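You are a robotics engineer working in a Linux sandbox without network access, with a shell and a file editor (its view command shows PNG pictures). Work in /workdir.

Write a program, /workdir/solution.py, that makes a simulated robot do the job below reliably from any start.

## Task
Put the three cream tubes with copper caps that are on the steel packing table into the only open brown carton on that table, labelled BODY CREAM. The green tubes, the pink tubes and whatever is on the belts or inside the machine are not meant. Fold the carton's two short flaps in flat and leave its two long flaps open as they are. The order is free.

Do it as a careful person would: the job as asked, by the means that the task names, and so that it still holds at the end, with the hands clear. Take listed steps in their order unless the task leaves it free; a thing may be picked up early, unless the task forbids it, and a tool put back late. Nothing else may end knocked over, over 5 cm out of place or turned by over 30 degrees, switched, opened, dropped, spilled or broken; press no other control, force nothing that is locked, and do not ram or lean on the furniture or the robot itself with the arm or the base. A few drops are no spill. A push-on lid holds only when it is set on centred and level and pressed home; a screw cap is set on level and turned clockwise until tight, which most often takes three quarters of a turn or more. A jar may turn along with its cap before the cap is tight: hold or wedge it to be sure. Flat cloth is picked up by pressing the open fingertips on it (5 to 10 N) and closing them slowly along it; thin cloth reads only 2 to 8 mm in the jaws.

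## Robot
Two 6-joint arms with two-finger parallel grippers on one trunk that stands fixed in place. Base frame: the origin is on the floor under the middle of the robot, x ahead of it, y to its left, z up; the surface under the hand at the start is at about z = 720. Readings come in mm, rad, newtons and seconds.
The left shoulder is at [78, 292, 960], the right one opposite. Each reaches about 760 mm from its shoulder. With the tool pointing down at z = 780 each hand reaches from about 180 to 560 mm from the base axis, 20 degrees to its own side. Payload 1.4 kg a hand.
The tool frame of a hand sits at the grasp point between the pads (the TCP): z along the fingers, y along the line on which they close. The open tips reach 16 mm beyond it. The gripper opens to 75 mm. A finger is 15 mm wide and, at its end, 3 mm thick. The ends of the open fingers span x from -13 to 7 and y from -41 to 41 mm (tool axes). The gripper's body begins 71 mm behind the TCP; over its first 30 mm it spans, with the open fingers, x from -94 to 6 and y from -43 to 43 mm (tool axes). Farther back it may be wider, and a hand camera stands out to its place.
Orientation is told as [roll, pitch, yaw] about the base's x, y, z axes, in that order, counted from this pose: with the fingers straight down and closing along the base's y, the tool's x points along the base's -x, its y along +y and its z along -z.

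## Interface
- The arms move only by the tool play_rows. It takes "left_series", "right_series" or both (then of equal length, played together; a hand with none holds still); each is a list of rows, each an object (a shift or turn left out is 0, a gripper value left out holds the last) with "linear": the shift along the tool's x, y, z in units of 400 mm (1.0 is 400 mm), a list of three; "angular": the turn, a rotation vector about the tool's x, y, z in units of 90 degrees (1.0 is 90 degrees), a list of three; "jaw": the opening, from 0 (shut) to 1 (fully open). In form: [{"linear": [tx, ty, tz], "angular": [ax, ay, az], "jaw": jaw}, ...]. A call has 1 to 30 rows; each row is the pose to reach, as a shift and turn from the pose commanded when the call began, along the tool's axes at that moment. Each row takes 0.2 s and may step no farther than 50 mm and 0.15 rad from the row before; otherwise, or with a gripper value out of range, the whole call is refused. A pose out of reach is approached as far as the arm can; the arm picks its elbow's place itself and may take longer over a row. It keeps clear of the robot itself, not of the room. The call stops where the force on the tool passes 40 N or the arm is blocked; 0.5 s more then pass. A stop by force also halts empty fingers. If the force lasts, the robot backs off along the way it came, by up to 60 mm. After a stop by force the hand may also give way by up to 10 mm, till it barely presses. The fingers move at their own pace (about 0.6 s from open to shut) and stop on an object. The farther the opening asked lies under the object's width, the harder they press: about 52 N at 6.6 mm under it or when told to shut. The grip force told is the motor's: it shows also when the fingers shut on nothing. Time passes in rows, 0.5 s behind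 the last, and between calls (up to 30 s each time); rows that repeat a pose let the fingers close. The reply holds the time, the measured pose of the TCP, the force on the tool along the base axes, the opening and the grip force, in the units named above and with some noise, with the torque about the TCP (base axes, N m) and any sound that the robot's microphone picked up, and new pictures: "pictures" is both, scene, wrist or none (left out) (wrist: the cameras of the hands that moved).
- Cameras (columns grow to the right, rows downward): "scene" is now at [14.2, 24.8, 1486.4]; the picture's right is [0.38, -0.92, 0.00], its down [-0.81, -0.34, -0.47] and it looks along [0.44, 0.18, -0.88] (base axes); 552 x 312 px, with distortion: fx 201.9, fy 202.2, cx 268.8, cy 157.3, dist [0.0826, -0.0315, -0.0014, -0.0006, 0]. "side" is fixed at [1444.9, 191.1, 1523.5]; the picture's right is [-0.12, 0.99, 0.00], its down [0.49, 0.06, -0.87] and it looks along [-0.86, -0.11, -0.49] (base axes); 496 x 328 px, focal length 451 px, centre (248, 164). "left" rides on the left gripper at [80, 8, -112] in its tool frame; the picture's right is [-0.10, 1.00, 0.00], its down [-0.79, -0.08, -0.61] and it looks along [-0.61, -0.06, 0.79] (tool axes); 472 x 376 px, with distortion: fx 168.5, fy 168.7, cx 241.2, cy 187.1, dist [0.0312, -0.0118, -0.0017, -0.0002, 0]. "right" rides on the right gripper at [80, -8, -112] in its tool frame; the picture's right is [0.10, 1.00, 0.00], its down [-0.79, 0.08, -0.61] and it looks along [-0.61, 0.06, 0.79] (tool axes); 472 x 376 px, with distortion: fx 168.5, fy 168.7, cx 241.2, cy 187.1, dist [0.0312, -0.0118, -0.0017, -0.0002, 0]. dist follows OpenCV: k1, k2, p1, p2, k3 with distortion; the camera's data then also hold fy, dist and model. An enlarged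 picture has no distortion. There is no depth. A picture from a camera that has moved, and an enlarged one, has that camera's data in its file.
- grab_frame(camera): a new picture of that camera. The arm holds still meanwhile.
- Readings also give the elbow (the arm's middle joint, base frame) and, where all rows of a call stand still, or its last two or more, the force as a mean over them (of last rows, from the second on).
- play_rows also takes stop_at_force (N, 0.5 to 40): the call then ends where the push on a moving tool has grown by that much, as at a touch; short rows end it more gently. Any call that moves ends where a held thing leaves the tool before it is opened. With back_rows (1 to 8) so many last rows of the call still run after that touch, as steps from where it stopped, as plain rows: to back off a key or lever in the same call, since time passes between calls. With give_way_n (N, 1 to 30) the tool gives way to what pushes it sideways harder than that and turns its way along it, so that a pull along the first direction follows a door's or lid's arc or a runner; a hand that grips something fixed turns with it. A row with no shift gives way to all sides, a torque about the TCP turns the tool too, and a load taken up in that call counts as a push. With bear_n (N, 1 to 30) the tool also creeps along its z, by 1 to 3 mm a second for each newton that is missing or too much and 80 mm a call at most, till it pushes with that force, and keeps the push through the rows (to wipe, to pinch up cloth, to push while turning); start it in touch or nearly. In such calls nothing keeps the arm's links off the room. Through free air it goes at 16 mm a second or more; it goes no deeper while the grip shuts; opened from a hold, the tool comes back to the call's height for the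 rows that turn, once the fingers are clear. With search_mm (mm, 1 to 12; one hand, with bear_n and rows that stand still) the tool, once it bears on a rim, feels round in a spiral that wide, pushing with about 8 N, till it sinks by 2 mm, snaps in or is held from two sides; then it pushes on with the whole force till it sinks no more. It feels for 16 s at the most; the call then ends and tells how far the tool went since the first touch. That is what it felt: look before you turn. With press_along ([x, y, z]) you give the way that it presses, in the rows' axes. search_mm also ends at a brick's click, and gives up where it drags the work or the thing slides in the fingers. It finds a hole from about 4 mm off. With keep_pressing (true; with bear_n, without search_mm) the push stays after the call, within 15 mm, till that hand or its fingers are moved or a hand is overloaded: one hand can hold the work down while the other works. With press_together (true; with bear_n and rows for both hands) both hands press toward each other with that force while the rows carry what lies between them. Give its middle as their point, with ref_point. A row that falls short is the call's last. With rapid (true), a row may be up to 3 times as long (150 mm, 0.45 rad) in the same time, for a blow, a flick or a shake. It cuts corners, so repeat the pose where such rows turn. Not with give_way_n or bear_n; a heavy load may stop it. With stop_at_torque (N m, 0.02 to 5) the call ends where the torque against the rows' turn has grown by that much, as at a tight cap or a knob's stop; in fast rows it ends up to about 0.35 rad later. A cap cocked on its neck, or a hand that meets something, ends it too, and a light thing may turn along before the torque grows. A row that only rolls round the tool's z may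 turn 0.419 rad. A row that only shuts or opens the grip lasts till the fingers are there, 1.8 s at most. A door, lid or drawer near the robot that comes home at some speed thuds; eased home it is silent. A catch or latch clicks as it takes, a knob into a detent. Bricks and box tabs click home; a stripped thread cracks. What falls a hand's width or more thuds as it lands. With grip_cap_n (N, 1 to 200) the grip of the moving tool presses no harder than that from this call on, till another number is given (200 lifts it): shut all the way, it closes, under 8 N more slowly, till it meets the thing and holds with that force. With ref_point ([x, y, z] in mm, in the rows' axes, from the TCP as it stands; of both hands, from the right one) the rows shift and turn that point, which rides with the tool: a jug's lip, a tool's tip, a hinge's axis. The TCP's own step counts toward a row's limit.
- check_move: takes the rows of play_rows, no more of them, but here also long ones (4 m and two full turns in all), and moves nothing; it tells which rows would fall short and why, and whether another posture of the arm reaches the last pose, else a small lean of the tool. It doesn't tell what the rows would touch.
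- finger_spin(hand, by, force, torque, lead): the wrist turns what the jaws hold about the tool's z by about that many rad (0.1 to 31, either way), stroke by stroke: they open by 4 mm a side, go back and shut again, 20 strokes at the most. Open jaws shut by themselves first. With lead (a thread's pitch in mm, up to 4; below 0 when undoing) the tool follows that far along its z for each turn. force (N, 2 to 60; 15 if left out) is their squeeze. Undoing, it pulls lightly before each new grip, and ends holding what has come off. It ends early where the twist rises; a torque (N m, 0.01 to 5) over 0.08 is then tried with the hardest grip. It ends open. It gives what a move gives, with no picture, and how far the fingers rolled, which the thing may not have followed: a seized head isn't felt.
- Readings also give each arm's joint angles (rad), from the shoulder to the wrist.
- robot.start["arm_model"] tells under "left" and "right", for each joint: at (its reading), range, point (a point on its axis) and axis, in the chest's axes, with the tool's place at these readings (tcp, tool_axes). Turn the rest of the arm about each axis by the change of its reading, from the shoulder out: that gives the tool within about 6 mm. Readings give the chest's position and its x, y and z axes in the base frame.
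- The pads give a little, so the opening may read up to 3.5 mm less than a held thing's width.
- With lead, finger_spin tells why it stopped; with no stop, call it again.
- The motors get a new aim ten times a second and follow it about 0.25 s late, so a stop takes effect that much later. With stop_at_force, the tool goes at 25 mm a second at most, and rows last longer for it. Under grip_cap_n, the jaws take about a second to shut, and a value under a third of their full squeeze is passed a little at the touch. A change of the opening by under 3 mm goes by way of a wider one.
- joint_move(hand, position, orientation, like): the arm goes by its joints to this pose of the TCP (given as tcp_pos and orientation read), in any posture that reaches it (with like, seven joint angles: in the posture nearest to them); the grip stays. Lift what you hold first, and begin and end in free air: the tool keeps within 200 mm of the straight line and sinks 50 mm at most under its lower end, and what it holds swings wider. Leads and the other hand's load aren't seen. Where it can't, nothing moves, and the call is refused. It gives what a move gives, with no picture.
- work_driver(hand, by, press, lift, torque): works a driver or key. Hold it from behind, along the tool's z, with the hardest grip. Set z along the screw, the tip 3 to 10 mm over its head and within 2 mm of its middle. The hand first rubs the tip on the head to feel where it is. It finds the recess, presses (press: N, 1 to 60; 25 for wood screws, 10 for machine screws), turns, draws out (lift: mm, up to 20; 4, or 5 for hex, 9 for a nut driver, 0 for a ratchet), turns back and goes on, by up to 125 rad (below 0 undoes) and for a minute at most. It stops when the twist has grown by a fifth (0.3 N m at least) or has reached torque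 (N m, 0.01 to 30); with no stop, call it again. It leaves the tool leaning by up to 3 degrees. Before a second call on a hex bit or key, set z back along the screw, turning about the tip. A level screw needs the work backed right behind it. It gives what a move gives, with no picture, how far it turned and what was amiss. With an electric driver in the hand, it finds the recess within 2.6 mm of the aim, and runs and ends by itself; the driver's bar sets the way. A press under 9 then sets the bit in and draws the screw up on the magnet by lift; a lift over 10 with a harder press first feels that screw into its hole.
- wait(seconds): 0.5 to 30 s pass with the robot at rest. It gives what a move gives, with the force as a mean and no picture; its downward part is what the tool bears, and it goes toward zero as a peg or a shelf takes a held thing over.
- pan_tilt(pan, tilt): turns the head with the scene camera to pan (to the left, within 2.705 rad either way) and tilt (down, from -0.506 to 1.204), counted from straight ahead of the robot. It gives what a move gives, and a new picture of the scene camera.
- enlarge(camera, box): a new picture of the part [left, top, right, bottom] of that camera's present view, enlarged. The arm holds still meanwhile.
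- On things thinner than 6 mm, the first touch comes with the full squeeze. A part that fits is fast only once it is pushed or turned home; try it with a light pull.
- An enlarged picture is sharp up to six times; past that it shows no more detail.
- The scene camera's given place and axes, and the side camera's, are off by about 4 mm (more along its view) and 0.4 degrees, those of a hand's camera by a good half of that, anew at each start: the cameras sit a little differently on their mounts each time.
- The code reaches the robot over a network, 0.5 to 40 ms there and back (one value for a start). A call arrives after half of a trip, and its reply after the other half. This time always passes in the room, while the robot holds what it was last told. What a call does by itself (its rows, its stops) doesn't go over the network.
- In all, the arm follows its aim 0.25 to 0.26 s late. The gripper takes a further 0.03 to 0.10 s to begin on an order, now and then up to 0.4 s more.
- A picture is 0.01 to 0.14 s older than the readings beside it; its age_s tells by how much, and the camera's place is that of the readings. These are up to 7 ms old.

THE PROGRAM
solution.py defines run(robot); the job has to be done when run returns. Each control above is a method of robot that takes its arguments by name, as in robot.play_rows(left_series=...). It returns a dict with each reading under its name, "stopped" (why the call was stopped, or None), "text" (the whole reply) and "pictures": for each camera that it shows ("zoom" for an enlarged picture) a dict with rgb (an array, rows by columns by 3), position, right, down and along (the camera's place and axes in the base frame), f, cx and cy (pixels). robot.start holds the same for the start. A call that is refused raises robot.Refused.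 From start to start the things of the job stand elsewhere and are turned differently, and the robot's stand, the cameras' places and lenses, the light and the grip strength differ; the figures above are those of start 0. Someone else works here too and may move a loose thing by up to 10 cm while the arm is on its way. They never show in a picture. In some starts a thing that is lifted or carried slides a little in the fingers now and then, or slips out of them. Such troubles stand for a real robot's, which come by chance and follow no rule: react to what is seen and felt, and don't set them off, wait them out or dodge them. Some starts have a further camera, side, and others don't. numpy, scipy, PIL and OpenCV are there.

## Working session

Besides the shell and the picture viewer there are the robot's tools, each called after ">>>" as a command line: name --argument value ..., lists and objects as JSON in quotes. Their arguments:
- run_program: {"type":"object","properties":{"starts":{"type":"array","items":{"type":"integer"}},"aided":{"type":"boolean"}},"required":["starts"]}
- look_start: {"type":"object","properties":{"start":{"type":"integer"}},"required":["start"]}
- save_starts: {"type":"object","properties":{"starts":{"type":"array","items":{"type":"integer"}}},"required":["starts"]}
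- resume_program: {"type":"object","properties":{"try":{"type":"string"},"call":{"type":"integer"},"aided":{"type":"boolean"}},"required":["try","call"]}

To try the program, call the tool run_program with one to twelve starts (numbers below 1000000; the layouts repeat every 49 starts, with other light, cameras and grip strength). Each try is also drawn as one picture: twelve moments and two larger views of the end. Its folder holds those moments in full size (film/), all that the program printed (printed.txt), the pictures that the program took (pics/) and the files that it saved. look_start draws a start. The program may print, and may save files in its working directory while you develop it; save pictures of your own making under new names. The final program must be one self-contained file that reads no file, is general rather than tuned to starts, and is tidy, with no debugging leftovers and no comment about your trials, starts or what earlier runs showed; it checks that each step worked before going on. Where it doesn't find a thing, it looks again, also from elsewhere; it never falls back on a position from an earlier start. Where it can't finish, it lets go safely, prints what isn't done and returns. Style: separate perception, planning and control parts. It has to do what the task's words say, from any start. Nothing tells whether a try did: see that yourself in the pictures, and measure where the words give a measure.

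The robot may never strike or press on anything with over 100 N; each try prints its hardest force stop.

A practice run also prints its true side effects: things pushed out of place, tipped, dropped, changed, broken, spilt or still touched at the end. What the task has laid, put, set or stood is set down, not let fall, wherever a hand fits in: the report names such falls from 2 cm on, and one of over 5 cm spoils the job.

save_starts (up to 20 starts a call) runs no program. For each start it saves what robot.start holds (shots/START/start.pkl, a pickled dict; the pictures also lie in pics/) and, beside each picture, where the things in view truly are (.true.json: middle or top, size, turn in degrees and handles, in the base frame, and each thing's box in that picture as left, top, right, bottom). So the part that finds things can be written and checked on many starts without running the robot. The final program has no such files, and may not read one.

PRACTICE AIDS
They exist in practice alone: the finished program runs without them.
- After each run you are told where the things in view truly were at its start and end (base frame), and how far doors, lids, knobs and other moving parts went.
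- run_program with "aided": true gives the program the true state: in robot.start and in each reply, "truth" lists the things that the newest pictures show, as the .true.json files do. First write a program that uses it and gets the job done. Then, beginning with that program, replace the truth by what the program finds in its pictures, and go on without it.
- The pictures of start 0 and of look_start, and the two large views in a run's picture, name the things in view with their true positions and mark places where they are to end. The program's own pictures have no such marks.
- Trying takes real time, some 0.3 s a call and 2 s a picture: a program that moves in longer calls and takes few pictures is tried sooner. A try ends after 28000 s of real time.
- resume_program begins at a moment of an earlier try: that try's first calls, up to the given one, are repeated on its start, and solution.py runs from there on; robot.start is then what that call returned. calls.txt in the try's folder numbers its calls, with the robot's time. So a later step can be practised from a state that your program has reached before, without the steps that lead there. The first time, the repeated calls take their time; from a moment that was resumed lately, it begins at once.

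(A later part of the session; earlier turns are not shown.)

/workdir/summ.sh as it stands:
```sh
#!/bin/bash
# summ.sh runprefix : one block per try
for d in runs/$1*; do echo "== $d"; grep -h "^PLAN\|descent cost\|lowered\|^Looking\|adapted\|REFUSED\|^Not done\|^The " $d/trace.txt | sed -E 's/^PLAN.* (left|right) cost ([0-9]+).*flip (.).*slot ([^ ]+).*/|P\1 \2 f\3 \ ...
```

>>> run_program --starts '[316,317,318,319,320,321,322,323,324,325,327,328]'

```text
start 316: the program ran to its end; ended at 315 s after 156 calls; force stops 0; side effects: none; picture: runs/029_start316/film.png
truly, at the start (base frame, mm): body cream tube middle [480.0, 354.0, 730.0], turned 0.0 degrees; cardboard carton middle [518.0, 14.0, 777.0], turned -101.0 degrees; body cream tube middle [420.0, -207.0, 730.0], turned 0.0 degrees; body cream tube middle [560.0, -206.0, 730.0], turned 0.0 degrees; left carton flap middle [540.0, 124.0, 859.0], turned to -35.0 degrees (shut 90.0, open 0.0); right carton flap middle [496.0, -97.0, 859.0], turned to -35.0 degrees (shut 90.0, open 0.0); front carton flap middle [431.0, 31.0, 862.0], turned to -35.0 degrees (shut 90.0, open 0.0); tube cap middle [420.0, -286.0, 740.0], turned 0.0 degrees; back carton flap middle [605.0, -4.0, 862.0], turned to -35.0 degrees (shut 90.0, open 0.0); tube cap middle [480.0, 275.0, 740.0], turned 0.0 degrees; tube cap middle [560.0, -285.0, 740.0], turned 0.0 degrees
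truly, at the end (base frame, mm): body cream tube middle [554.0, 15.0, 736.0], turned -9.0 degrees; cardboard carton middle [518.0, 14.0, 777.0], turned -101.0 degrees; body cream tube middle [501.0, 27.0, 736.0], turned -4.0 degrees; body cream tube middle [551.0, 24.0, 756.0], turned -15.0 degrees; left carton flap middle [530.0, 73.0, 831.0], turned to 91.2 degrees (shut 90.0, open 0.0); right carton flap middle [506.0, -45.0, 832.0], turned to 89.7 degrees (shut 90.0, open 0.0); lot card middle [385.0, -610.0, 721.0], turned -90.0 degrees; tube cap middle [388.0, 677.0, 740.0], turned 178.0 degrees; foot balm tube middle [390.0, 756.0, 730.0], turned 178.0 degrees; rubber stamp middle [520.0, -580.0, 759.0], turned -85.0 degrees; ink pad middle [510.0, -695.0, 728.0], turned -90.0 degrees
truly, parts that move: left carton flap turns from 90 (shut) to 0 (open) degrees: -35 at the start, -35 to 91.4 on the way, 91.2 at the end; right carton flap turns from 90 (shut) to 0 (open) degrees: -35 at the start, -78.5 to 89.7 on the way, 89.7 at the end; front carton flap turns from 90 (shut) to 0 (open) degrees: -35 at the start, -35 to -34.9 on the way, -34.9 at the end; back carton flap turns from 90 (shut) to 0 (open) degrees: -35 at the start, -35 to -34.9 on the way, -34.9 at the end; carton belt button slides from 0 (shut) to 4 (open) mm: -0 at the start, -0 to -0 on the way, -0 at the end; tray belt button slides from 0 (shut) to 4 (open) mm: -0 at the start, -0 to -0 on the way, -0 at the end; belt speed switch turns from -40 (shut) to 40 (open) degrees: -40 at the start, -40 to -40 on the way, -40 at the end; tube belt button slides from 0 (shut) to 4 (open) mm: -0 at the start, -0 to -0 on the way, -0 at the end
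Done: three tubes packed, both short flaps folded in.

start 317: the program ran to its end; ended at 310 s after 159 calls; force stops 0; side effects: none; picture: runs/029_start317/film.png
truly, at the start (base frame, mm): body cream tube middle [480.0, 404.0, 730.0], turned 0.0 degrees; cardboard carton middle [453.0, 95.0, 777.0], turned 3.0 degrees; body cream tube middle [420.0, -156.0, 730.0], turned 0.0 degrees; body cream tube middle [560.0, -156.0, 730.0], turned 0.0 degrees; left carton flap middle [340.0, 88.0, 859.0], turned to -35.0 degrees (shut 90.0, open 0.0); right carton flap middle [566.0, 102.0, 859.0], turned to -35.0 degrees (shut 90.0, open 0.0); tube cap middle [420.0, -236.0, 740.0], turned 0.0 degrees; tube cap middle [560.0, -235.0, 740.0], turned 0.0 degrees; rubber stamp middle [520.0, -530.0, 759.0], turned -85.0 degrees; lot card middle [385.0, -560.0, 721.0], turned -90.0 degrees; front carton flap middle [458.0, 6.0, 862.0], turned to -35.0 degrees (shut 90.0, open 0.0); carton belt button middle [680.0, -445.0, 791.0], slid to -0.0 (shut 0.0, open 4.0); tray belt button middle [680.0, -505.0, 791.0], slid to -0.0 (shut 0.0, open 4.0); ink pad middle [510.0, -645.0, 728.0], turned -90.0 degrees; back carton flap middle [448.0, 184.0, 862.0], turned to -35.0 degrees (shut 90.0, open 0.0); tube cap middle [480.0, 325.0, 740.0], turned 0.0 degrees
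truly, at the end (base frame, mm): body cream tube middle [464.0, 56.0, 736.0], turned -84.0 degrees; cardboard carton middle [453.0, 95.0, 777.0], turned 3.0 degrees; body cream tube middle [460.0, 135.0, 736.0], turned -91.0 degrees; body cream tube middle [463.0, 91.0, 745.0], turned -96.0 degrees; left carton flap middle [393.0, 91.0, 833.0], turned to 87.4 degrees (shut 90.0, open 0.0); right carton flap middle [513.0, 99.0, 832.0], turned to 88.8 degrees (shut 90.0, open 0.0); lot card middle [385.0, -560.0, 721.0], turned -90.0 degrees; tube cap middle [387.0, 727.0, 740.0], turned 178.0 degrees; rubber stamp middle [520.0, -530.0, 759.0], turned -85.0 degrees; back carton flap middle [448.0, 184.0, 862.0], turned to -34.9 degrees (shut 90.0, open 0.0); ink pad middle [510.0, -645.0, 728.0], turned -90.0 degrees; foot balm tube middle [390.0, 806.0, 730.0], turned 178.0 degrees
truly, parts that move: left carton flap turns from 90 (shut) to 0 (open) degrees: -35 at the start, -78.3 to 87.6 on the way, 87.4 at the end; right carton flap turns from 90 (shut) to 0 (open) degrees: -35 at the start, -35 to 88.8 on the way, 88.8 at the end; front carton flap turns from 90 (shut) to 0 (open) degrees: -35 at the start, -35 to -34.9 on the way, -34.9 at the end; carton belt button slides from 0 (shut) to 4 (open) mm: -0 at the start, -0 to -0 on the way, -0 at the end; tray belt button slides from 0 (shut) to 4 (open) mm: -0 at the start, -0 to -0 on the way, -0 at the end; back carton flap turns from 90 (shut) to 0 (open) degrees: -35 at the start, -35 to -34.9 on the way, -34.9 at the end; belt speed switch turns from -40 (shut) to 40 (open) degrees: -40 at the start, -40 to -40 on the way, -40 at the end; tube belt button slides from 0 (shut) to 4 (open) mm: -0 at the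 start, -0 to -0 on the way, -0 at the end
Done: three tubes packed, both short flaps folded in.

start 318: the program ran to its end; ended at 456 s after 227 calls; force stops 0; side effects: none; picture: runs/029_start318/film.png
truly, at the start (base frame, mm): body cream tube middle [580.0, 304.0, 730.0], turned 0.0 degrees; cardboard carton middle [560.0, 2.0, 777.0], turned 44.0 degrees; body cream tube middle [520.0, -257.0, 730.0], turned 0.0 degrees; body cream tube middle [660.0, -256.0, 730.0], turned 0.0 degrees; left carton flap middle [479.0, -77.0, 859.0], turned to -35.0 degrees (shut 90.0, open 0.0); right carton flap middle [641.0, 81.0, 859.0], turned to -35.0 degrees (shut 90.0, open 0.0); back carton flap middle [498.0, 65.0, 862.0], turned to -35.0 degrees (shut 90.0, open 0.0); tube cap middle [488.0, 627.0, 740.0], turned 178.0 degrees; front carton flap middle [622.0, -62.0, 862.0], turned to -35.0 degrees (shut 90.0, open 0.0); foot balm tube middle [490.0, 706.0, 730.0], turned 178.0 degrees
truly, at the end (base frame, mm): body cream tube middle [589.0, -38.0, 736.0], turned 141.0 degrees; cardboard carton middle [572.0, -14.0, 777.0], turned 53.0 degrees; body cream tube middle [559.0, 4.0, 736.0], turned -34.0 degrees; body cream tube middle [600.0, -35.0, 760.0], turned -41.0 degrees; left carton flap middle [536.0, -62.0, 833.0], turned to 86.9 degrees (shut 90.0, open 0.0); right carton flap middle [608.0, 34.0, 831.0], turned to 90.4 degrees (shut 90.0, open 0.0); tube cap middle [488.0, 627.0, 740.0], turned 178.0 degrees; lot card middle [485.0, -660.0, 721.0], turned -90.0 degrees; foot balm tube middle [490.0, 706.0, 730.0], turned 178.0 degrees
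truly, parts that move: left carton flap turns from 90 (shut) to 0 (open) degrees: -35 at the start, -78.1 to 86.9 on the way, 86.9 at the end; right carton flap turns from 90 (shut) to 0 (open) degrees: -35 at the start, -35 to 90.6 on the way, 90.4 at the end; back carton flap turns from 90 (shut) to 0 (open) degrees: -35 at the start, -35 to -34.8 on the way, -34.8 at the end; front carton flap turns from 90 (shut) to 0 (open) degrees: -35 at the start, -35 to 90.9 on the way, -33.2 at the end; carton belt button slides from 0 (shut) to 4 (open) mm: -0 at the start, -0 to -0 on the way, -0 at the end; tray belt button slides from 0 (shut) to 4 (open) mm: -0 at the start, -0 to -0 on the way, -0 at the end; belt speed switch turns from -40 (shut) to 40 (open) degrees: -40 at the start, -40 to -40 on the way, -40 at the end; tube belt button slides from 0 (shut) to 4 (open) mm: -0 at the start, -0 to -0 on the way, -0 at the end
Looking again: the tube slipped out of the left hand
Looking again: the left arm stopped: stopped in row 1 (left hand): the held thing left the tool; the commanded pose is now the measured one
Looking again: the tube did not get down into the carton
Looking again: the tube slipped out of the right hand
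Looking again: the right arm stopped: stopped in row 3 (right hand): the held thing left the tool; the commanded pose is now the measured one
Done: three tubes packed, both short flaps folded in.

start 319: the program ran to its end; ended at 313 s after 157 calls; force stops 0; side effects: none; picture: runs/029_start319/film.png
truly, at the start (base frame, mm): body cream tube middle [430.0, 354.0, 730.0], turned 0.0 degrees; cardboard carton middle [366.0, 50.0, 777.0], turned -107.0 degrees; body cream tube middle [370.0, -207.0, 730.0], turned 0.0 degrees; body cream tube middle [510.0, -206.0, 730.0], turned 0.0 degrees; left carton flap middle [399.0, 158.0, 859.0], turned to -35.0 degrees (shut 90.0, open 0.0); right carton flap middle [333.0, -58.0, 859.0], turned to -35.0 degrees (shut 90.0, open 0.0); front carton flap middle [281.0, 76.0, 862.0], turned to -35.0 degrees (shut 90.0, open 0.0); back carton flap middle [451.0, 24.0, 862.0], turned to -35.0 degrees (shut 90.0, open 0.0); tube cap middle [430.0, 275.0, 740.0], turned 0.0 degrees; tube cap middle [370.0, -286.0, 740.0], turned 0.0 degrees; tube cap middle [510.0, -285.0, 740.0], turned 0.0 degrees
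truly, at the end (base frame, mm): body cream tube middle [392.0, 37.0, 736.0], turned 164.0 degrees; cardboard carton middle [367.0, 48.0, 777.0], turned -106.0 degrees; body cream tube middle [372.0, 56.0, 756.0], turned -16.0 degrees; body cream tube middle [335.0, 68.0, 736.0], turned -16.0 degrees; left carton flap middle [383.0, 106.0, 831.0], turned to 90.1 degrees (shut 90.0, open 0.0); right carton flap middle [351.0, -10.0, 833.0], turned to 87.1 degrees (shut 90.0, open 0.0); lot card middle [335.0, -610.0, 721.0], turned -90.0 degrees; tube cap middle [338.0, 677.0, 740.0], turned 178.0 degrees; rubber stamp middle [470.0, -580.0, 759.0], turned -85.0 degrees; foot balm tube middle [340.0, 756.0, 730.0], turned 178.0 degrees; ink pad middle [460.0, -695.0, 728.0], turned -90.0 degrees; foot balm tube middle [410.0, 754.0, 730.0], turned -6.0 degrees
truly, parts that move: left carton flap turns from 90 (shut) to 0 (open) degrees: -35 at the start, -35 to 90.3 on the way, 90.1 at the end; right carton flap turns from 90 (shut) to 0 (open) degrees: -35 at the start, -79.5 to 87.1 on the way, 87.1 at the end; front carton flap turns from 90 (shut) to 0 (open) degrees: -35 at the start, -35 to -34.9 on the way, -34.9 at the end; back carton flap turns from 90 (shut) to 0 (open) degrees: -35 at the start, -35 to -34.9 on the way, -34.9 at the end; carton belt button slides from 0 (shut) to 4 (open) mm: -0 at the start, -0 to -0 on the way, -0 at the end; tray belt button slides from 0 (shut) to 4 (open) mm: -0 at the start, -0 to -0 on the way, -0 at the end; belt speed switch turns from -40 (shut) to 40 (open) degrees: -40 at the start, -40 to -40 on the way, -40 at the end
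Done: three tubes packed, both short flaps folded in.

start 320: the program ran to its end; ended at 400 s after 201 calls; force stops 0; side effects: none; picture: runs/029_start320/film.png
truly, at the start (base frame, mm): body cream tube middle [480.0, 304.0, 730.0], turned 0.0 degrees; cardboard carton middle [435.0, 91.0, 777.0], turned -102.0 degrees; body cream tube middle [420.0, -257.0, 730.0], turned 0.0 degrees; body cream tube middle [560.0, -256.0, 730.0], turned 0.0 degrees; left carton flap middle [459.0, 201.0, 859.0], turned to -35.0 degrees (shut 90.0, open 0.0); right carton flap middle [411.0, -19.0, 859.0], turned to -35.0 degrees (shut 90.0, open 0.0); front carton flap middle [348.0, 110.0, 862.0], turned to -35.0 degrees (shut 90.0, open 0.0); tube cap middle [388.0, 627.0, 740.0], turned 178.0 degrees; back carton flap middle [522.0, 72.0, 862.0], turned to -35.0 degrees (shut 90.0, open 0.0); foot balm tube middle [390.0, 706.0, 730.0], turned 178.0 degrees; tube cap middle [420.0, -336.0, 740.0], turned 0.0 degrees; foot balm tube middle [460.0, 704.0, 730.0], turned -6.0 degrees; tube cap middle [480.0, 225.0, 740.0], turned 0.0 degrees
truly, at the end (base frame, mm): body cream tube middle [465.0, 84.0, 760.0], turned 162.0 degrees; cardboard carton middle [435.0, 90.0, 777.0], turned -102.0 degrees; body cream tube middle [479.0, 91.0, 736.0], turned -11.0 degrees; body cream tube middle [422.0, 105.0, 736.0], turned -9.0 degrees; left carton flap middle [448.0, 149.0, 832.0], turned to 89.6 degrees (shut 90.0, open 0.0); right carton flap middle [422.0, 32.0, 832.0], turned to 89.9 degrees (shut 90.0, open 0.0); tube cap middle [388.0, 627.0, 740.0], turned 178.0 degrees; lot card middle [385.0, -660.0, 721.0], turned -90.0 degrees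; foot balm tube middle [390.0, 706.0, 730.0], turned 178.0 degrees; rubber stamp middle [520.0, -630.0, 759.0], turned -85.0 degrees; foot balm tube middle [460.0, 704.0, 730.0], turned -6.0 degrees
truly, parts that move: left carton flap turns from 90 (shut) to 0 (open) degrees: -35 at the start, -73.6 to 89.8 on the way, 89.6 at the end; right carton flap turns from 90 (shut) to 0 (open) degrees: -35 at the start, -79.5 to 89.9 on the way, 89.9 at the end; front carton flap turns from 90 (shut) to 0 (open) degrees: -35 at the start, -35 to -34.9 on the way, -34.9 at the end; back carton flap turns from 90 (shut) to 0 (open) degrees: -35 at the start, -35 to -34.9 on the way, -34.9 at the end; carton belt button slides from 0 (shut) to 4 (open) mm: -0 at the start, -0 to -0 on the way, -0 at the end; tray belt button slides from 0 (shut) to 4 (open) mm: -0 at the start, -0 to -0 on the way, -0 at the end; belt speed switch turns from -40 (shut) to 40 (open) degrees: -40 at the start, -40 to -40 on the way, -40 at the end; tube belt button slides from 0 (shut) to 4 (open) mm: -0 at the start, -0 to -0 on the way, -0 at the end
Looking again: the tube slipped out of the right hand
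Looking again: the tube slipped out of the right hand
Done: three tubes packed, both short flaps folded in.

start 321: the program ran to its end; ended at 248 s after 141 calls; force stops 0; side effects: none; picture: runs/029_start321/film.png
truly, at the start (base frame, mm): body cream tube middle [430.0, 354.0, 730.0], turned 0.0 degrees; cardboard carton middle [397.0, 60.0, 777.0], turned -48.0 degrees; body cream tube middle [370.0, -207.0, 730.0], turned 0.0 degrees; body cream tube middle [510.0, -206.0, 730.0], turned 0.0 degrees; left carton flap middle [322.0, 144.0, 859.0], turned to -35.0 degrees (shut 90.0, open 0.0); right carton flap middle [472.0, -24.0, 859.0], turned to -35.0 degrees (shut 90.0, open 0.0); front carton flap middle [331.0, 1.0, 862.0], turned to -35.0 degrees (shut 90.0, open 0.0); back carton flap middle [463.0, 119.0, 862.0], turned to -35.0 degrees (shut 90.0, open 0.0); tube cap middle [430.0, 275.0, 740.0], turned 0.0 degrees; tube cap middle [370.0, -286.0, 740.0], turned 0.0 degrees; tube cap middle [510.0, -285.0, 740.0], turned 0.0 degrees
truly, at the end (base frame, mm): body cream tube middle [421.0, 81.0, 759.0], turned -138.0 degrees; cardboard carton middle [400.0, 62.0, 777.0], turned -47.0 degrees; body cream tube middle [422.0, 93.0, 736.0], turned 44.0 degrees; body cream tube middle [385.0, 37.0, 736.0], turned -141.0 degrees; left carton flap middle [359.0, 106.0, 834.0], turned to 85.6 degrees (shut 90.0, open 0.0); right carton flap middle [441.0, 18.0, 831.0], turned to 91.1 degrees (shut 90.0, open 0.0); lot card middle [335.0, -610.0, 721.0], turned -90.0 degrees; tube cap middle [338.0, 677.0, 740.0], turned 178.0 degrees; rubber stamp middle [470.0, -580.0, 759.0], turned -85.0 degrees; foot balm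 tube middle [340.0, 756.0, 730.0], turned 178.0 degrees; ink pad middle [460.0, -695.0, 728.0], turned -90.0 degrees; foot balm tube middle [410.0, 754.0, 730.0], turned -6.0 degrees
truly, parts that move: left carton flap turns from 90 (shut) to 0 (open) degrees: -35 at the start, -35 to 85.6 on the way, 85.6 at the end; right carton flap turns from 90 (shut) to 0 (open) degrees: -35 at the start, -35 to 91.2 on the way, 91.1 at the end; front carton flap turns from 90 (shut) to 0 (open) degrees: -35 at the start, -35 to -34.9 on the way, -34.9 at the end; back carton flap turns from 90 (shut) to 0 (open) degrees: -35 at the start, -35 to -34.8 on the way, -34.8 at the end; carton belt button slides from 0 (shut) to 4 (open) mm: -0 at the start, -0 to -0 on the way, -0 at the end; tray belt button slides from 0 (shut) to 4 (open) mm: -0 at the start, -0 to -0 on the way, -0 at the end; belt speed switch turns from -40 (shut) to 40 (open) degrees: -40 at the start, -40 to -40 on the way, -40 at the end; front folder spindle knob turns from 0 (shut) to 180 (open) degrees: 0 at the start, 0 to 0 on the way, 0 at the end
Done: three tubes packed, both short flaps folded in.

start 322: the program ran to its end; ended at 259 s after 130 calls; force stops 0; side effects: none; picture: runs/029_start322/film.png
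truly, at the start (base frame, mm): body cream tube middle [480.0, 404.0, 730.0], turned 0.0 degrees; cardboard carton middle [484.0, 66.0, 777.0], turned -54.0 degrees; body cream tube middle [420.0, -157.0, 730.0], turned 0.0 degrees; body cream tube middle [560.0, -156.0, 730.0], turned 0.0 degrees; left carton flap middle [418.0, 157.0, 859.0], turned to -35.0 degrees (shut 90.0, open 0.0); right carton flap middle [550.0, -25.0, 859.0], turned to -35.0 degrees (shut 90.0, open 0.0); front carton flap middle [412.0, 14.0, 862.0], turned to -35.0 degrees (shut 90.0, open 0.0); back carton flap middle [556.0, 118.0, 862.0], turned to -35.0 degrees (shut 90.0, open 0.0); tube cap middle [420.0, -236.0, 740.0], turned 0.0 degrees; tube cap middle [480.0, 325.0, 740.0], turned 0.0 degrees; tube cap middle [560.0, -235.0, 740.0], turned 0.0 degrees
truly, at the end (base frame, mm): body cream tube middle [508.0, 72.0, 736.0], turned -150.0 degrees; cardboard carton middle [484.0, 66.0, 777.0], turned -54.0 degrees; body cream tube middle [491.0, 71.0, 759.0], turned 39.0 degrees; body cream tube middle [488.0, 81.0, 781.0], turned 38.0 degrees; left carton flap middle [449.0, 115.0, 832.0], turned to 89.4 degrees (shut 90.0, open 0.0); right carton flap middle [519.0, 17.0, 831.0], turned to 91.1 degrees (shut 90.0, open 0.0); lot card middle [385.0, -560.0, 721.0], turned -90.0 degrees; tube cap middle [388.0, 727.0, 740.0], turned 178.0 degrees; rubber stamp middle [520.0, -530.0, 759.0], turned -85.0 degrees; ink pad middle [510.0, -645.0, 728.0], turned -90.0 degrees; foot balm tube middle [390.0, 806.0, 730.0], turned 178.0 degrees
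truly, parts that move: left carton flap turns from 90 (shut) to 0 (open) degrees: -35 at the start, -35 to 89.5 on the way, 89.4 at the end; right carton flap turns from 90 (shut) to 0 (open) degrees: -35 at the start, -35 to 91.1 on the way, 91.1 at the end; front carton flap turns from 90 (shut) to 0 (open) degrees: -35 at the start, -35 to -34.9 on the way, -34.9 at the end; back carton flap turns from 90 (shut) to 0 (open) degrees: -35 at the start, -35 to -34.9 on the way, -34.9 at the end; carton belt button slides from 0 (shut) to 4 (open) mm: -0 at the start, -0 to -0 on the way, -0 at the end; tray belt button slides from 0 (shut) to 4 (open) mm: -0 at the start, -0 to -0 on the way, -0 at the end; belt speed switch turns from -40 (shut) to 40 (open) degrees: -40 at the start, -40 to -40 on the way, -40 at the end; tube belt button slides from 0 (shut) to 4 (open) mm: -0 at the start, -0 to -0 on the way, -0 at the end
Done: three tubes packed, both short flaps folded in.

start 323: the program ran to its end; ended at 325 s after 167 calls; force stops 0; side effects: none; picture: runs/029_start323/film.png
truly, at the start (base frame, mm): body cream tube middle [430.0, 354.0, 730.0], turned 0.0 degrees; cardboard carton middle [485.0, 126.0, 777.0], turned 60.0 degrees; body cream tube middle [370.0, -206.0, 730.0], turned 0.0 degrees; body cream tube middle [510.0, -206.0, 730.0], turned 0.0 degrees; left carton flap middle [429.0, 28.0, 859.0], turned to -35.0 degrees (shut 90.0, open 0.0); right carton flap middle [541.0, 224.0, 859.0], turned to -35.0 degrees (shut 90.0, open 0.0); tube cap middle [370.0, -286.0, 740.0], turned 0.0 degrees; tube cap middle [510.0, -285.0, 740.0], turned 0.0 degrees; back carton flap middle [408.0, 170.0, 862.0],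 turned to -35.0 degrees (shut 90.0, open 0.0); carton belt button middle [630.0, -495.0, 791.0], slid to -0.0 (shut 0.0, open 4.0); front carton flap middle [562.0, 82.0, 862.0], turned to -35.0 degrees (shut 90.0, open 0.0); rubber stamp middle [470.0, -580.0, 759.0], turned -85.0 degrees; tube cap middle [430.0, 275.0, 740.0], turned 0.0 degrees; lot card middle [335.0, -610.0, 721.0], turned -90.0 degrees; tray belt button middle [630.0, -555.0, 791.0], slid to -0.0 (shut 0.0, open 4.0); belt speed switch middle [711.0, -525.0, 800.0], turned to -40.0 degrees (shut -40.0, open 40.0)
truly, at the end (base frame, mm): body cream tube middle [517.0, 119.0, 736.0], turned -27.0 degrees; cardboard carton middle [486.0, 127.0, 777.0], turned 61.0 degrees; body cream tube middle [474.0, 145.0, 736.0], turned -22.0 degrees; body cream tube middle [500.0, 138.0, 756.0], turned -30.0 degrees; left carton flap middle [456.0, 74.0, 831.0], turned to 90.2 degrees (shut 90.0, open 0.0); right carton flap middle [515.0, 179.0, 830.0], turned to 91.9 degrees (shut 90.0, open 0.0); lot card middle [335.0, -610.0, 721.0], turned -90.0 degrees; tube cap middle [337.0, 677.0, 740.0], turned 178.0 degrees; rubber stamp middle [470.0, -580.0, 759.0], turned -85.0 degrees; foot balm tube middle [340.0, 756.0, 730.0], turned 178.0 degrees; ink pad middle [460.0, -695.0, 728.0], turned -90.0 degrees; foot balm tube middle [409.0, 754.0, 730.0], turned -6.0 degrees; back carton flap middle [409.0, 170.0, 862.0], turned to -34.9 degrees (shut 90.0, open 0.0)
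truly, parts that move: left carton flap turns from 90 (shut) to 0 (open) degrees: -35 at the start, -79 to 90.2 on the way, 90.2 at the end; right carton flap turns from 90 (shut) to 0 (open) degrees: -35 at the start, -35 to 92.2 on the way, 91.9 at the end; back carton flap turns from 90 (shut) to 0 (open) degrees: -35 at the start, -35 to -34.9 on the way, -34.9 at the end; carton belt button slides from 0 (shut) to 4 (open) mm: -0 at the start, -0 to -0 on the way, -0 at the end; front carton flap turns from 90 (shut) to 0 (open) degrees: -35 at the start, -35 to -34.9 on the way, -34.9 at the end; tray belt button slides from 0 (shut) to 4 (open) mm: -0 at the start, -0 to -0 on the way, -0 at the end; belt speed switch turns from -40 (shut) to 40 (open) degrees: -40 at the start, -40 to -40 on the way, -40 at the end; tube belt button slides from 0 (shut) to 4 (open) mm: -0 at the start, -0 to -0 on the way, -0 at the end
Done: three tubes packed, both short flaps folded in.

start 324: the program ran to its end; ended at 305 s after 159 calls; force stops 0; side effects: none; picture: runs/029_start324/film.png
truly, at the start (base frame, mm): body cream tube middle [580.0, 304.0, 730.0], turned 0.0 degrees; cardboard carton middle [490.0, 23.0, 777.0], turned -100.0 degrees; body cream tube middle [520.0, -257.0, 730.0], turned 0.0 degrees; body cream tube middle [660.0, -256.0, 730.0], turned 0.0 degrees; left carton flap middle [510.0, 134.0, 859.0], turned to -35.0 degrees (shut 90.0, open 0.0); right carton flap middle [470.0, -88.0, 859.0], turned to -35.0 degrees (shut 90.0, open 0.0); front carton flap middle [403.0, 39.0, 862.0], turned to -35.0 degrees (shut 90.0, open 0.0); back carton flap middle [577.0, 7.0, 862.0], turned to -35.0 degrees (shut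 90.0, open 0.0); tube cap middle [488.0, 627.0, 740.0], turned 178.0 degrees; tube cap middle [520.0, -336.0, 740.0], turned 0.0 degrees; foot balm tube middle [490.0, 706.0, 730.0], turned 178.0 degrees
truly, at the end (base frame, mm): body cream tube middle [520.0, 6.0, 736.0], turned 169.0 degrees; cardboard carton middle [490.0, 23.0, 777.0], turned -100.0 degrees; body cream tube middle [478.0, 34.0, 736.0], turned -11.0 degrees; body cream tube middle [524.0, 28.0, 763.0], turned -11.0 degrees; left carton flap middle [501.0, 82.0, 830.0], turned to 91.9 degrees (shut 90.0, open 0.0); right carton flap middle [479.0, -36.0, 832.0], turned to 88.8 degrees (shut 90.0, open 0.0); tube cap middle [488.0, 627.0, 740.0], turned 178.0 degrees; lot card middle [485.0, -660.0, 721.0], turned -90.0 degrees; foot balm tube middle [490.0, 706.0, 730.0], turned 178.0 degrees
truly, parts that move: left carton flap turns from 90 (shut) to 0 (open) degrees: -35 at the start, -35 to 92 on the way, 91.9 at the end; right carton flap turns from 90 (shut) to 0 (open) degrees: -35 at the start, -79.5 to 88.8 on the way, 88.8 at the end; front carton flap turns from 90 (shut) to 0 (open) degrees: -35 at the start, -35 to -34.9 on the way, -34.9 at the end; back carton flap turns from 90 (shut) to 0 (open) degrees: -35 at the start, -35 to -34.9 on the way, -34.9 at the end; carton belt button slides from 0 (shut) to 4 (open) mm: -0 at the start, -0 to -0 on the way, -0 at the end; tray belt button slides from 0 (shut) to 4 (open) mm: -0 at the start, -0 to -0 on the way, -0 at the end; belt speed switch turns from -40 (shut) to 40 (open) degrees: -40 at the start, -40 to -40 on the way, -40 at the end
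Done: three tubes packed, both short flaps folded in.

start 325: the program ran to its end; ended at 306 s after 153 calls; force stops 0; side effects: none; picture: runs/029_start325/film.png
truly, at the start (base frame, mm): body cream tube middle [430.0, 304.0, 730.0], turned 0.0 degrees; cardboard carton middle [371.0, 34.0, 777.0], turned 78.0 degrees; body cream tube middle [370.0, -257.0, 730.0], turned 0.0 degrees; body cream tube middle [510.0, -256.0, 730.0], turned 0.0 degrees; left carton flap middle [347.0, -76.0, 859.0], turned to -35.0 degrees (shut 90.0, open 0.0); right carton flap middle [395.0, 144.0, 859.0], turned to -35.0 degrees (shut 90.0, open 0.0); back carton flap middle [284.0, 53.0, 862.0], turned to -35.0 degrees (shut 90.0, open 0.0); front carton flap middle [458.0, 15.0, 862.0], turned to -35.0 degrees (shut 90.0, open 0.0); tube cap middle [430.0, 225.0, 740.0], turned 0.0 degrees; tube cap middle [370.0, -336.0, 740.0], turned 0.0 degrees; tube cap middle [510.0, -335.0, 740.0], turned 0.0 degrees
truly, at the end (base frame, mm): body cream tube middle [399.0, 37.0, 736.0], turned -10.0 degrees; cardboard carton middle [369.0, 35.0, 777.0], turned 78.0 degrees; body cream tube middle [339.0, 52.0, 736.0], turned -11.0 degrees; body cream tube middle [371.0, 34.0, 758.0], turned 171.0 degrees; left carton flap middle [356.0, -24.0, 832.0], turned to 88.7 degrees (shut 90.0, open 0.0); right carton flap middle [381.0, 93.0, 832.0], turned to 89.4 degrees (shut 90.0, open 0.0); tube cap middle [338.0, 627.0, 740.0], turned 178.0 degrees; lot card middle [335.0, -660.0, 721.0], turned -90.0 degrees; foot balm tube middle [340.0, 706.0, 730.0], turned 178.0 degrees; rubber stamp middle [470.0, -630.0, 759.0], turned -85.0 degrees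; foot balm tube middle [410.0, 704.0, 730.0], turned -6.0 degrees; ink pad middle [460.0, -745.0, 728.0], turned -90.0 degrees; tube cap middle [538.0, 629.0, 755.0], turned 90.0 degrees; tube cap middle [418.0, 783.0, 740.0], turned -6.0 degrees
truly, parts that move: left carton flap turns from 90 (shut) to 0 (open) degrees: -35 at the start, -78.5 to 88.7 on the way, 88.7 at the end; right carton flap turns from 90 (shut) to 0 (open) degrees: -35 at the start, -35 to 89.6 on the way, 89.4 at the end; back carton flap turns from 90 (shut) to 0 (open) degrees: -35 at the start, -35 to -34.9 on the way, -34.9 at the end; front carton flap turns from 90 (shut) to 0 (open) degrees: -35 at the start, -35 to -34.9 on the way, -34.9 at the end; carton belt button slides from 0 (shut) to 4 (open) mm: -0 at the start, -0 to -0 on the way, -0 at the end; tray belt button slides from 0 (shut) to 4 (open) mm: -0 at the start, -0 to -0 on the way, -0 at the end; belt speed switch turns from -40 (shut) to 40 (open) degrees: -40 at the start, -40 to -40 on the way, -40 at the end
Done: three tubes packed, both short flaps folded in.

start 327: the program ran to its end; ended at 348 s after 163 calls; force stops 0; side effects: none; picture: runs/029_start327/film.png
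truly, at the start (base frame, mm): body cream tube middle [480.0, 404.0, 730.0], turned 0.0 degrees; cardboard carton middle [444.0, 111.0, 777.0], turned 78.0 degrees; body cream tube middle [420.0, -157.0, 730.0], turned 0.0 degrees; body cream tube middle [560.0, -156.0, 730.0], turned 0.0 degrees; left carton flap middle [420.0, 1.0, 859.0], turned to -35.0 degrees (shut 90.0, open 0.0); right carton flap middle [468.0, 221.0, 859.0], turned to -35.0 degrees (shut 90.0, open 0.0); back carton flap middle [357.0, 130.0, 862.0], turned to -35.0 degrees (shut 90.0, open 0.0); front carton flap middle [531.0, 92.0, 862.0], turned to -35.0 degrees (shut 90.0, open 0.0); tube cap middle [420.0, -236.0, 740.0], turned 0.0 degrees; tube cap middle [388.0, 727.0, 740.0], turned 178.0 degrees; tube cap middle [480.0, 325.0, 740.0], turned 0.0 degrees; foot balm tube middle [390.0, 806.0, 730.0], turned 178.0 degrees; tube cap middle [560.0, -235.0, 740.0], turned 0.0 degrees
truly, at the end (base frame, mm): body cream tube middle [480.0, 97.0, 736.0], turned 167.0 degrees; cardboard carton middle [445.0, 111.0, 777.0], turned 77.0 degrees; body cream tube middle [425.0, 124.0, 736.0], turned -5.0 degrees; body cream tube middle [447.0, 111.0, 759.0], turned -176.0 degrees; left carton flap middle [432.0, 52.0, 832.0], turned to 89.4 degrees (shut 90.0, open 0.0); right carton flap middle [458.0, 169.0, 831.0], turned to 90.9 degrees (shut 90.0, open 0.0); lot card middle [385.0, -560.0, 721.0], turned -90.0 degrees; tube cap middle [388.0, 727.0, 740.0], turned 178.0 degrees; rubber stamp middle [520.0, -530.0, 759.0], turned -85.0 degrees; ink pad middle [510.0, -645.0, 728.0], turned -90.0 degrees; foot balm tube middle [390.0, 806.0, 730.0], turned 178.0 degrees
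truly, parts that move: left carton flap turns from 90 (shut) to 0 (open) degrees: -35 at the start, -79.1 to 89.4 on the way, 89.4 at the end; right carton flap turns from 90 (shut) to 0 (open) degrees: -35 at the start, -35 to 91.1 on the way, 90.9 at the end; back carton flap turns from 90 (shut) to 0 (open) degrees: -35 at the start, -35 to -34.9 on the way, -34.9 at the end; front carton flap turns from 90 (shut) to 0 (open) degrees: -35 at the start, -35 to -34.9 on the way, -34.9 at the end; carton belt button slides from 0 (shut) to 4 (open) mm: -0 at the start, -0 to -0 on the way, -0 at the end; tray belt button slides from 0 (shut) to 4 (open) mm: -0 at the start, -0 to -0 on the way, -0 at the end; belt speed switch turns from -40 (shut) to 40 (open) degrees: -40 at the start, -40 to -40 on the way, -40 at the end; tube belt button slides from 0 (shut) to 4 (open) mm: -0 at the start, -0 to -0 on the way, -0 at the end
Looking again: the tube slipped out of the right hand
Done: three tubes packed, both short flaps folded in.

start 328: the program ran to its end; ended at 349 s after 174 calls; force stops 0; side effects: none; picture: runs/029_start328/film.png
truly, at the start (base frame, mm): body cream tube middle [430.0, 354.0, 730.0], turned 0.0 degrees; cardboard carton middle [450.0, 78.0, 777.0], turned 16.0 degrees; body cream tube middle [370.0, -207.0, 730.0], turned 0.0 degrees; body cream tube middle [510.0, -206.0, 730.0], turned 0.0 degrees; left carton flap middle [342.0, 46.0, 859.0], turned to -35.0 degrees (shut 90.0, open 0.0); right carton flap middle [558.0, 110.0, 859.0], turned to -35.0 degrees (shut 90.0, open 0.0); front carton flap middle [475.0, -7.0, 862.0], turned to -35.0 degrees (shut 90.0, open 0.0); back carton flap middle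 [425.0, 163.0, 862.0], turned to -35.0 degrees (shut 90.0, open 0.0); tube cap middle [338.0, 677.0, 740.0], turned 178.0 degrees; tube cap middle [370.0, -286.0, 740.0], turned 0.0 degrees; foot balm tube middle [340.0, 756.0, 730.0], turned 178.0 degrees; tube cap middle [430.0, 275.0, 740.0], turned 0.0 degrees; tube cap middle [510.0, -285.0, 740.0], turned 0.0 degrees; foot balm tube middle [410.0, 754.0, 730.0], turned -6.0 degrees; tube cap middle [538.0, 679.0, 755.0], turned 90.0 degrees
truly, at the end (base frame, mm): body cream tube middle [455.0, 51.0, 736.0], turned 112.0 degrees; cardboard carton middle [450.0, 78.0, 777.0], turned 16.0 degrees; body cream tube middle [446.0, 124.0, 736.0], turned -77.0 degrees; body cream tube middle [459.0, 86.0, 748.0], turned -84.0 degrees; left carton flap middle [392.0, 61.0, 832.0], turned to 89.6 degrees (shut 90.0, open 0.0); right carton flap middle [508.0, 95.0, 832.0], turned to 89.7 degrees (shut 90.0, open 0.0); lot card middle [335.0, -610.0, 721.0], turned -90.0 degrees; tube cap middle [338.0, 677.0, 740.0], turned 178.0 degrees; foot balm tube middle [340.0, 756.0, 730.0], turned 178.0 degrees; rubber stamp middle [470.0, -580.0, 759.0], turned -85.0 degrees; ink pad middle [460.0, -695.0, 728.0], turned -90.0 degrees; foot balm tube middle [410.0, 754.0, 730.0], turned -6.0 degrees
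truly, parts that move: left carton flap turns from 90 (shut) to 0 (open) degrees: -35 at the start, -76.5 to 89.6 on the way, 89.6 at the end; right carton flap turns from 90 (shut) to 0 (open) degrees: -35 at the start, -35 to 89.9 on the way, 89.7 at the end; front carton flap turns from 90 (shut) to 0 (open) degrees: -35 at the start, -35 to -34.9 on the way, -34.9 at the end; back carton flap turns from 90 (shut) to 0 (open) degrees: -35 at the start, -35 to -34.9 on the way, -34.9 at the end; carton belt button slides from 0 (shut) to 4 (open) mm: -0 at the start, -0 to -0 on the way, -0 at the end; tray belt button slides from 0 (shut) to 4 (open) mm: -0 at the start, -0 to -0 on the way, -0 at the end; belt speed switch turns from -40 (shut) to 40 (open) degrees: -40 at the start, -40 to -40 on the way, -40 at the end; tube belt button slides from 0 (shut) to 4 (open) mm: -0 at the start, -0 to -0 on the way, -0 at the end
Looking again: the tube slipped out of the right hand
Done: three tubes packed, both short flaps folded in.
```

```bash
cd /workdir && ./summ.sh 029 && cat tr.sh && cat dev_log.py && cat m8.py
```

```text
== runs/029_start316
|Pleft 5 fF -34/0/1 d5 d5 d5 z744.9 |Pright 115 fF 34/0/0 |Pright 114 fF 34/0/0 |Pright 36 fF 34/0/1 |S0 |Pright 39 fF 34/0/1 |Pright 39 fF 34/0/1 d57 d35 d34 z759.9 |Pright 5 fF -34/36/1 d3 d3 d3 z774.9 |S2 |S11 
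== runs/029_start317
|Pleft 32 fT -34/0/0 |Pleft 6 fF -34/0/1 |Pleft 4 fF -34/0/1 |S0 |Pleft 4 fF -34/0/1 d4 d4 d4 z743.5 |Pright 7 fF 34/0/1 d10 d14 d14 z747.1 |Pright 6 fF 0/24/1 d3 d6 d5 z776.6 |S17 |S20 
== runs/029_start318
|Pleft 8 fF -34/0/0 Looking again: the tube slipped out of the left hand Looking again: the left arm stopped: stopped in row 1 (left hand): the held thing left the tool; the commanded pose is now the measured one |Pleft 9 fF -34/0/0 d11 d10 d10 z743.8 |Pright 181 fF 34/0/1 |Pright 181 fF 34/0/1 |Pright 54 fF 34/0/1 |S0 |Pright 57 fF 34/0/1 |Pright 57 fF 34/0/1 d31 d31 d31 z797.5 Looking again: the tube did not get down into the carton d1479 d591 Looking again: the tube slipped out of the right hand Looking again: the right arm stopped: stopped in row 3 (right hand): the held thing left the tool; the commanded pose is now the measured one |S120 |Pright 56 fF 34/0/1 |Pright 56 fF 34/0/1 d29 d29 d29 z752.5 |Pright 27 fF -34/21/1 d3 d1 d1 z772. |S7 |S12 
== runs/029_start319
|Pleft 23 fT -34/0/0 d8 d7 d7 z743.3 |Pright 40 fT 34/0/0 |Pright 8 fF 34/0/1 |Pright 4 fF 34/0/1 |S0 |Pright 4 fF 34/0/1 d6 d4 d4 z741.1 |Pright 0 fF 0/23/1 d1 d0 d1 z769.8 |S2 |S12 
== runs/029_start320
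|Pright 63 fF -34/0/1 |Pleft 8 fF -34/0/0 |Pright 6 fF -34/0/1 |S0 |Pright 7 fF -34/0/1 d6 d3 d5 z741.9 |Pright 15 fF 34/0/1 d36 Looking again: the tube slipped out of the right hand |Pright 28 fF 34/0/1 Looking again: the tube slipped out of the right hand |Pright 28 fF 34/0/1 d47 d24 d23 z767.1 |Pleft 539 fF 0/33/0 |Pleft 5 fF -34/24/0 |S0 |Pleft 6 fF -34/24/0 d3 d3 d3 z767.5 |S8 |S12 
== runs/029_start321
|Pright 30 fT -34/0/1 d18 d20 d20 z738.9 |Pright 12 fF 34/9/0 d11 d11 d12 z748.3 |Pleft 10 fF 34/31/1 d10 d10 d10 z770.6 |S3 |S3 
== runs/029_start322
|Pleft 15 fF 34/0/1 d15 d21 d21 z751.3 |Pright 66 fF -34/0/0 |Pright 57 fF -34/0/0 |Pright 61 fF -34/0/0 d53 d53 d55 z773.1 |Pright 180 fF -34/0/0 |Pright 176 fF -34/0/0 |Pright 184 fF -34/0/0 d162 d170 d169 z786.3 |S3 |S4 
== runs/029_start323
|Pleft 29 fT -34/0/1 d9 d10 d10 z749.7 |Pleft 125 fT 34/0/1 |Pleft 67 fT 34/0/1 |Pright 53 fF 34/0/1 |S0 |Pright 50 fF 34/0/1 |Pright 51 fF 34/0/1 d29 d28 d29 z755.1 |Pright 15 fF 0/32/1 d7 d7 d7 z769.6 |S3 |S10 
== runs/029_start324
|Pleft 23 fT -34/0/0 d9 d8 d9 z752.1 |Pright 77 fF 34/0/1 |Pright 77 fF 34/0/1 |Pright 25 fF 34/0/1 |S0 |Pright 29 fF 34/0/1 d24 d25 d26 z763.9 |Pright 18 fF -34/21/1 d6 d6 d7 z769.8 |S2 |S11 
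== runs/029_start325
|Pleft 23 fT -34/0/1 d10 d11 d12 z742.7 |Pright 43 fT 34/0/0 |Pright 7 fF 34/0/1 |Pright 4 fF 34/0/1 |S0 |Pright 4 fF 34/0/1 d7 d4 d7 z749.2 |Pright 3 fT 0/20/0 d1 d1 d1 z772.7 |S2 |S11 
== runs/029_start327
|Pleft 23 fT -34/0/0 d9 d7 d8 z744.8 |Pleft 143 fT 34/0/0 |Pleft 117 fT 34/0/1 |Pright 44 fF 34/0/1 |S0 |Pright 44 fF 34/0/1 |Pright 44 fF 34/0/1 d34 d39 d47 z752.7 |Pright 18 fF -34/21/1 Looking again: the tube slipped out of the right hand |Pright 14 fT 0/32/0 d7 d8 d8 z780. |S2 |S12 
== runs/029_start328
|Pleft 24 fT -34/0/0 d10 d12 d13 z744.9 |Pright 71 fF 34/0/1 |Pright 71 fF 34/0/1 |Pright 11 fF 34/0/1 |S0 |Pright 11 fF 34/0/1 Looking again: the tube slipped out of the right hand |Pright 12 fF 34/0/1 d5 d5 d5 z740.6 |Pright 1 fF 0/25/1 d2 d1 d1 z780.5 |S18 |S12 
#!/bin/bash
# tr.sh run from to : condensed trace between two clock values
awk -v a=$2 -v b=$3 '{ if (match($0,/ t=[0-9.]+/)) t=substr($0,RSTART+3,RLENGTH-3)+0; if (t>=a && t<=b) print }' runs/$1/trace.txt | grep -v "sup 0.[0-3].*(0\|^      lower" | sed -E "s/\('(left |right|front|back )', ([-0-9.]+)\)/\1\2/g; s/\.0([],])/\1/g; s/  +/ /g; s/bias \[0\. 0\. 0\. 0\. 0\. 0\.\]//" | cut -c1-${4:-190}
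import pickle,time,sys,traceback
LOG=[]; MOVES=[]; TAG=['']
np.set_printoptions(precision=1,suppress=True,linewidth=200)
def _things(r,name): return [t for t in r.get('truth',[]) if name in t['name']]
_play=Arm._play
def _play2(self,commands,opening=None,**o):
    before=self.command
    try: _play(self,commands,opening,**o)
    finally:
        MOVES.append((self.side,[(c.p,c.R) for c in [before]+commands],{k:v for k,v in self.reply.items() if k not in('pictures','truth')}))
        extra=[l for l in self.reply['text'].split('\n') if 'heard' in l or 'reach' in l]
        print(f"      {sys._getframe(2).f_code.co_name} {self.side} t={self.reply['clock']} p={self.where().p} lag={self.lag()[:3]} o={self.opening()} {self.reply['stopped'] or ''} {extra or ''}")
Arm._play=_play2
class Spy:
    def __init__(self,robot): self._r=robot; self.job=None
    def __getattr__(self,n):
        f=getattr(self._r,n)
        if n not in('grab_frame','enlarge','pan_tilt'): return f
        def g(**k):
            r=f(**k); arm=[a for a in self.job.arms if a.side==k.get('camera')]; arm=arm[0] if arm else None
            names=[x.name for x in traceback.extract_stack()[-6:-1]]
            c=self.job.scene.carton
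            LOG.append(dict(tag='/'.join(x for x in names if x not in('step','work','run','w','view','_zoom','<module>','_run')),pic=list(r['pictures'].values())[0],truth=r.get('truth',[]),side=arm.side if arm else None,
              tool=(arm.reading().p,arm.reading().R) if arm else None,opening=arm.opening() if arm else None,bias=arm.bias if arm else None,
              hold=(arm.hold.p,arm.hold.R) if arm and arm.hold is not None else None,carton=(c.x,c.y,c.heading,c.flaps) if c else None))
            if r.get('truth') and (arm or 'measure' in LOG[-1]['tag']):
                print('         TRUE',[(t['name'][:5],t['now']) for t in _things(r,'carton flap')],[t['centre'] for t in _things(r,'cardboard')+_things(r,'body cream')])
            return r
        return g
def _wrap(owner,name,fmt):
    f=getattr(owner,name) if owner else globals()[name]
    def w(*a,**k):
        t=time.process_time(); r=f(*a,**k); s=fmt(r,*a)
        if s: print(s,f'({time.process_time()-t:.1f}s)' if time.process_time()-t>1 else '')
        return r
    if owner: setattr(owner,name,w)
    else: globals()[name]=w
_wrap(None,'fit_carton',lambda r,*a: f"   #{len(LOG)-1} carton {r[0].pose.p[:2]} {np.degrees(r[0].heading):.1f} flaps {np.degrees(r[0].flaps)} +-{np.degrees(r[1].error[9:11])} bias {a[0].bias+r[1].x[:6]} sup {r[1].support:.2f}/{r[1].count}")
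_wrap(None,'fit_lying_tube',lambda r,*a: f"   #{len(LOG)-1} tube {r[0].p[:2]} {np.degrees(r[0].heading()):.1f} bias {a[0].bias+r[1].x[:6]} sup {r[1].support:.2f}/{r[1].count}")
_wrap(None,'fit_held_tube',lambda r,*a: f"   #{len(LOG)-1} held d={r[1].x[6:]} tip {r[0].inward(Hand.TIP[None])[0]} sup {r[1].support:.2f}/{r[1].count}")
_wrap(None,'carton_filling',lambda r,*a: f"   filling {r:.2f}")
_wrap(None,'plan_transfer',lambda r,*a: f"PLAN flaps {np.degrees(a[1].carton.flaps[:2])} {r[1].side} cost {r[0].cost:.0f} tube {r[0].tube.p[:2]} flip {r[0].grasp.flipped} place {r[0].grasp.place:.0f} pitch {np.degrees(r[0].grasp.pitch):.0f} tilt {np.degrees(r[0].grasp.tilt):.0f} slot {r[0].slot.lane:.0f}/{r[0].slot.lift:.0f}/{r[0].slot.cap_end}")
_wrap(None,'plan_swing',lambda r,*a: f"SWINGPLAN side {a[2]} to {np.degrees(a[3]):.0f} {r[1].side} cost {r[0].cost:.0f}")
_wrap(Planner,'adapt_swing',lambda r,*a: f"   adapted cost {r.cost:.0f}")
_wrap(Job,'push_flap',lambda r,*a: '' if r else '   PUSH REFUSED')
_wrap(Planner,'descent',lambda r,*a: f"   descent cost {r[0]:.0f} rest {a[0].carton.pose.inward((r[3]@a[1]).p[None])[0]}")
_wrap(Job,'survey',lambda r,j: f"SURVEY carton {j.scene.carton.pose.p[:2]} {np.degrees(j.scene.carton.heading):.1f} flaps {np.degrees(j.scene.carton.flaps)} loose {[t.p[:2].round().tolist() for t in j.scene.loose]} packed {[(round(t.lane),round(t.lift),t.cap_end) for t in j.scene.packed]}")
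_wrap(Arm,'lower',lambda r,a,*b: f"   lowered: tube at {(a.where()@a.hold).p}")
_init=Job.__init__
def _init2(self,robot): robot.job=self; _init(self,robot)
Job.__init__=_init2
_run=run
def run(robot):
    out=sys.stdout; f=open('trace.txt','w'); keep=[]
    class T:
        def write(self,s):
            f.write(s)
            if s.startswith(('Looking','Done','Not done','The ')): keep.append(s)
        def flush(self): f.flush()
    sys.stdout=T()
    try: _run(Spy(robot))
    finally:
        sys.stdout=out; f.close(); print('\n'.join(keep)); pickle.dump((LOG,MOVES),open('log.pkl','wb'))
from pt import *
import sys,re
run=sys.argv[1]; L=log(run); ims=[]
for i in map(int,sys.argv[2:]):
    e=L[i]; v=mkview(e,e['bias']); rgb=np.array(e['pic']['rgb'])[...,::-1].copy()
    cv2.putText(rgb,f"{i} {e['tag'][-25:]}",(3,12),0,0.45,(0,0,255))
    st=(np.dstack([v.stuff[...,2],v.stuff[...,0],v.stuff[...,1]])*255).astype(np.uint8); st[v.clear<0.5]=90
    ims.append(np.vstack([rgb,st]))
cv2.imwrite('v/a.png',np.hstack(ims))
```

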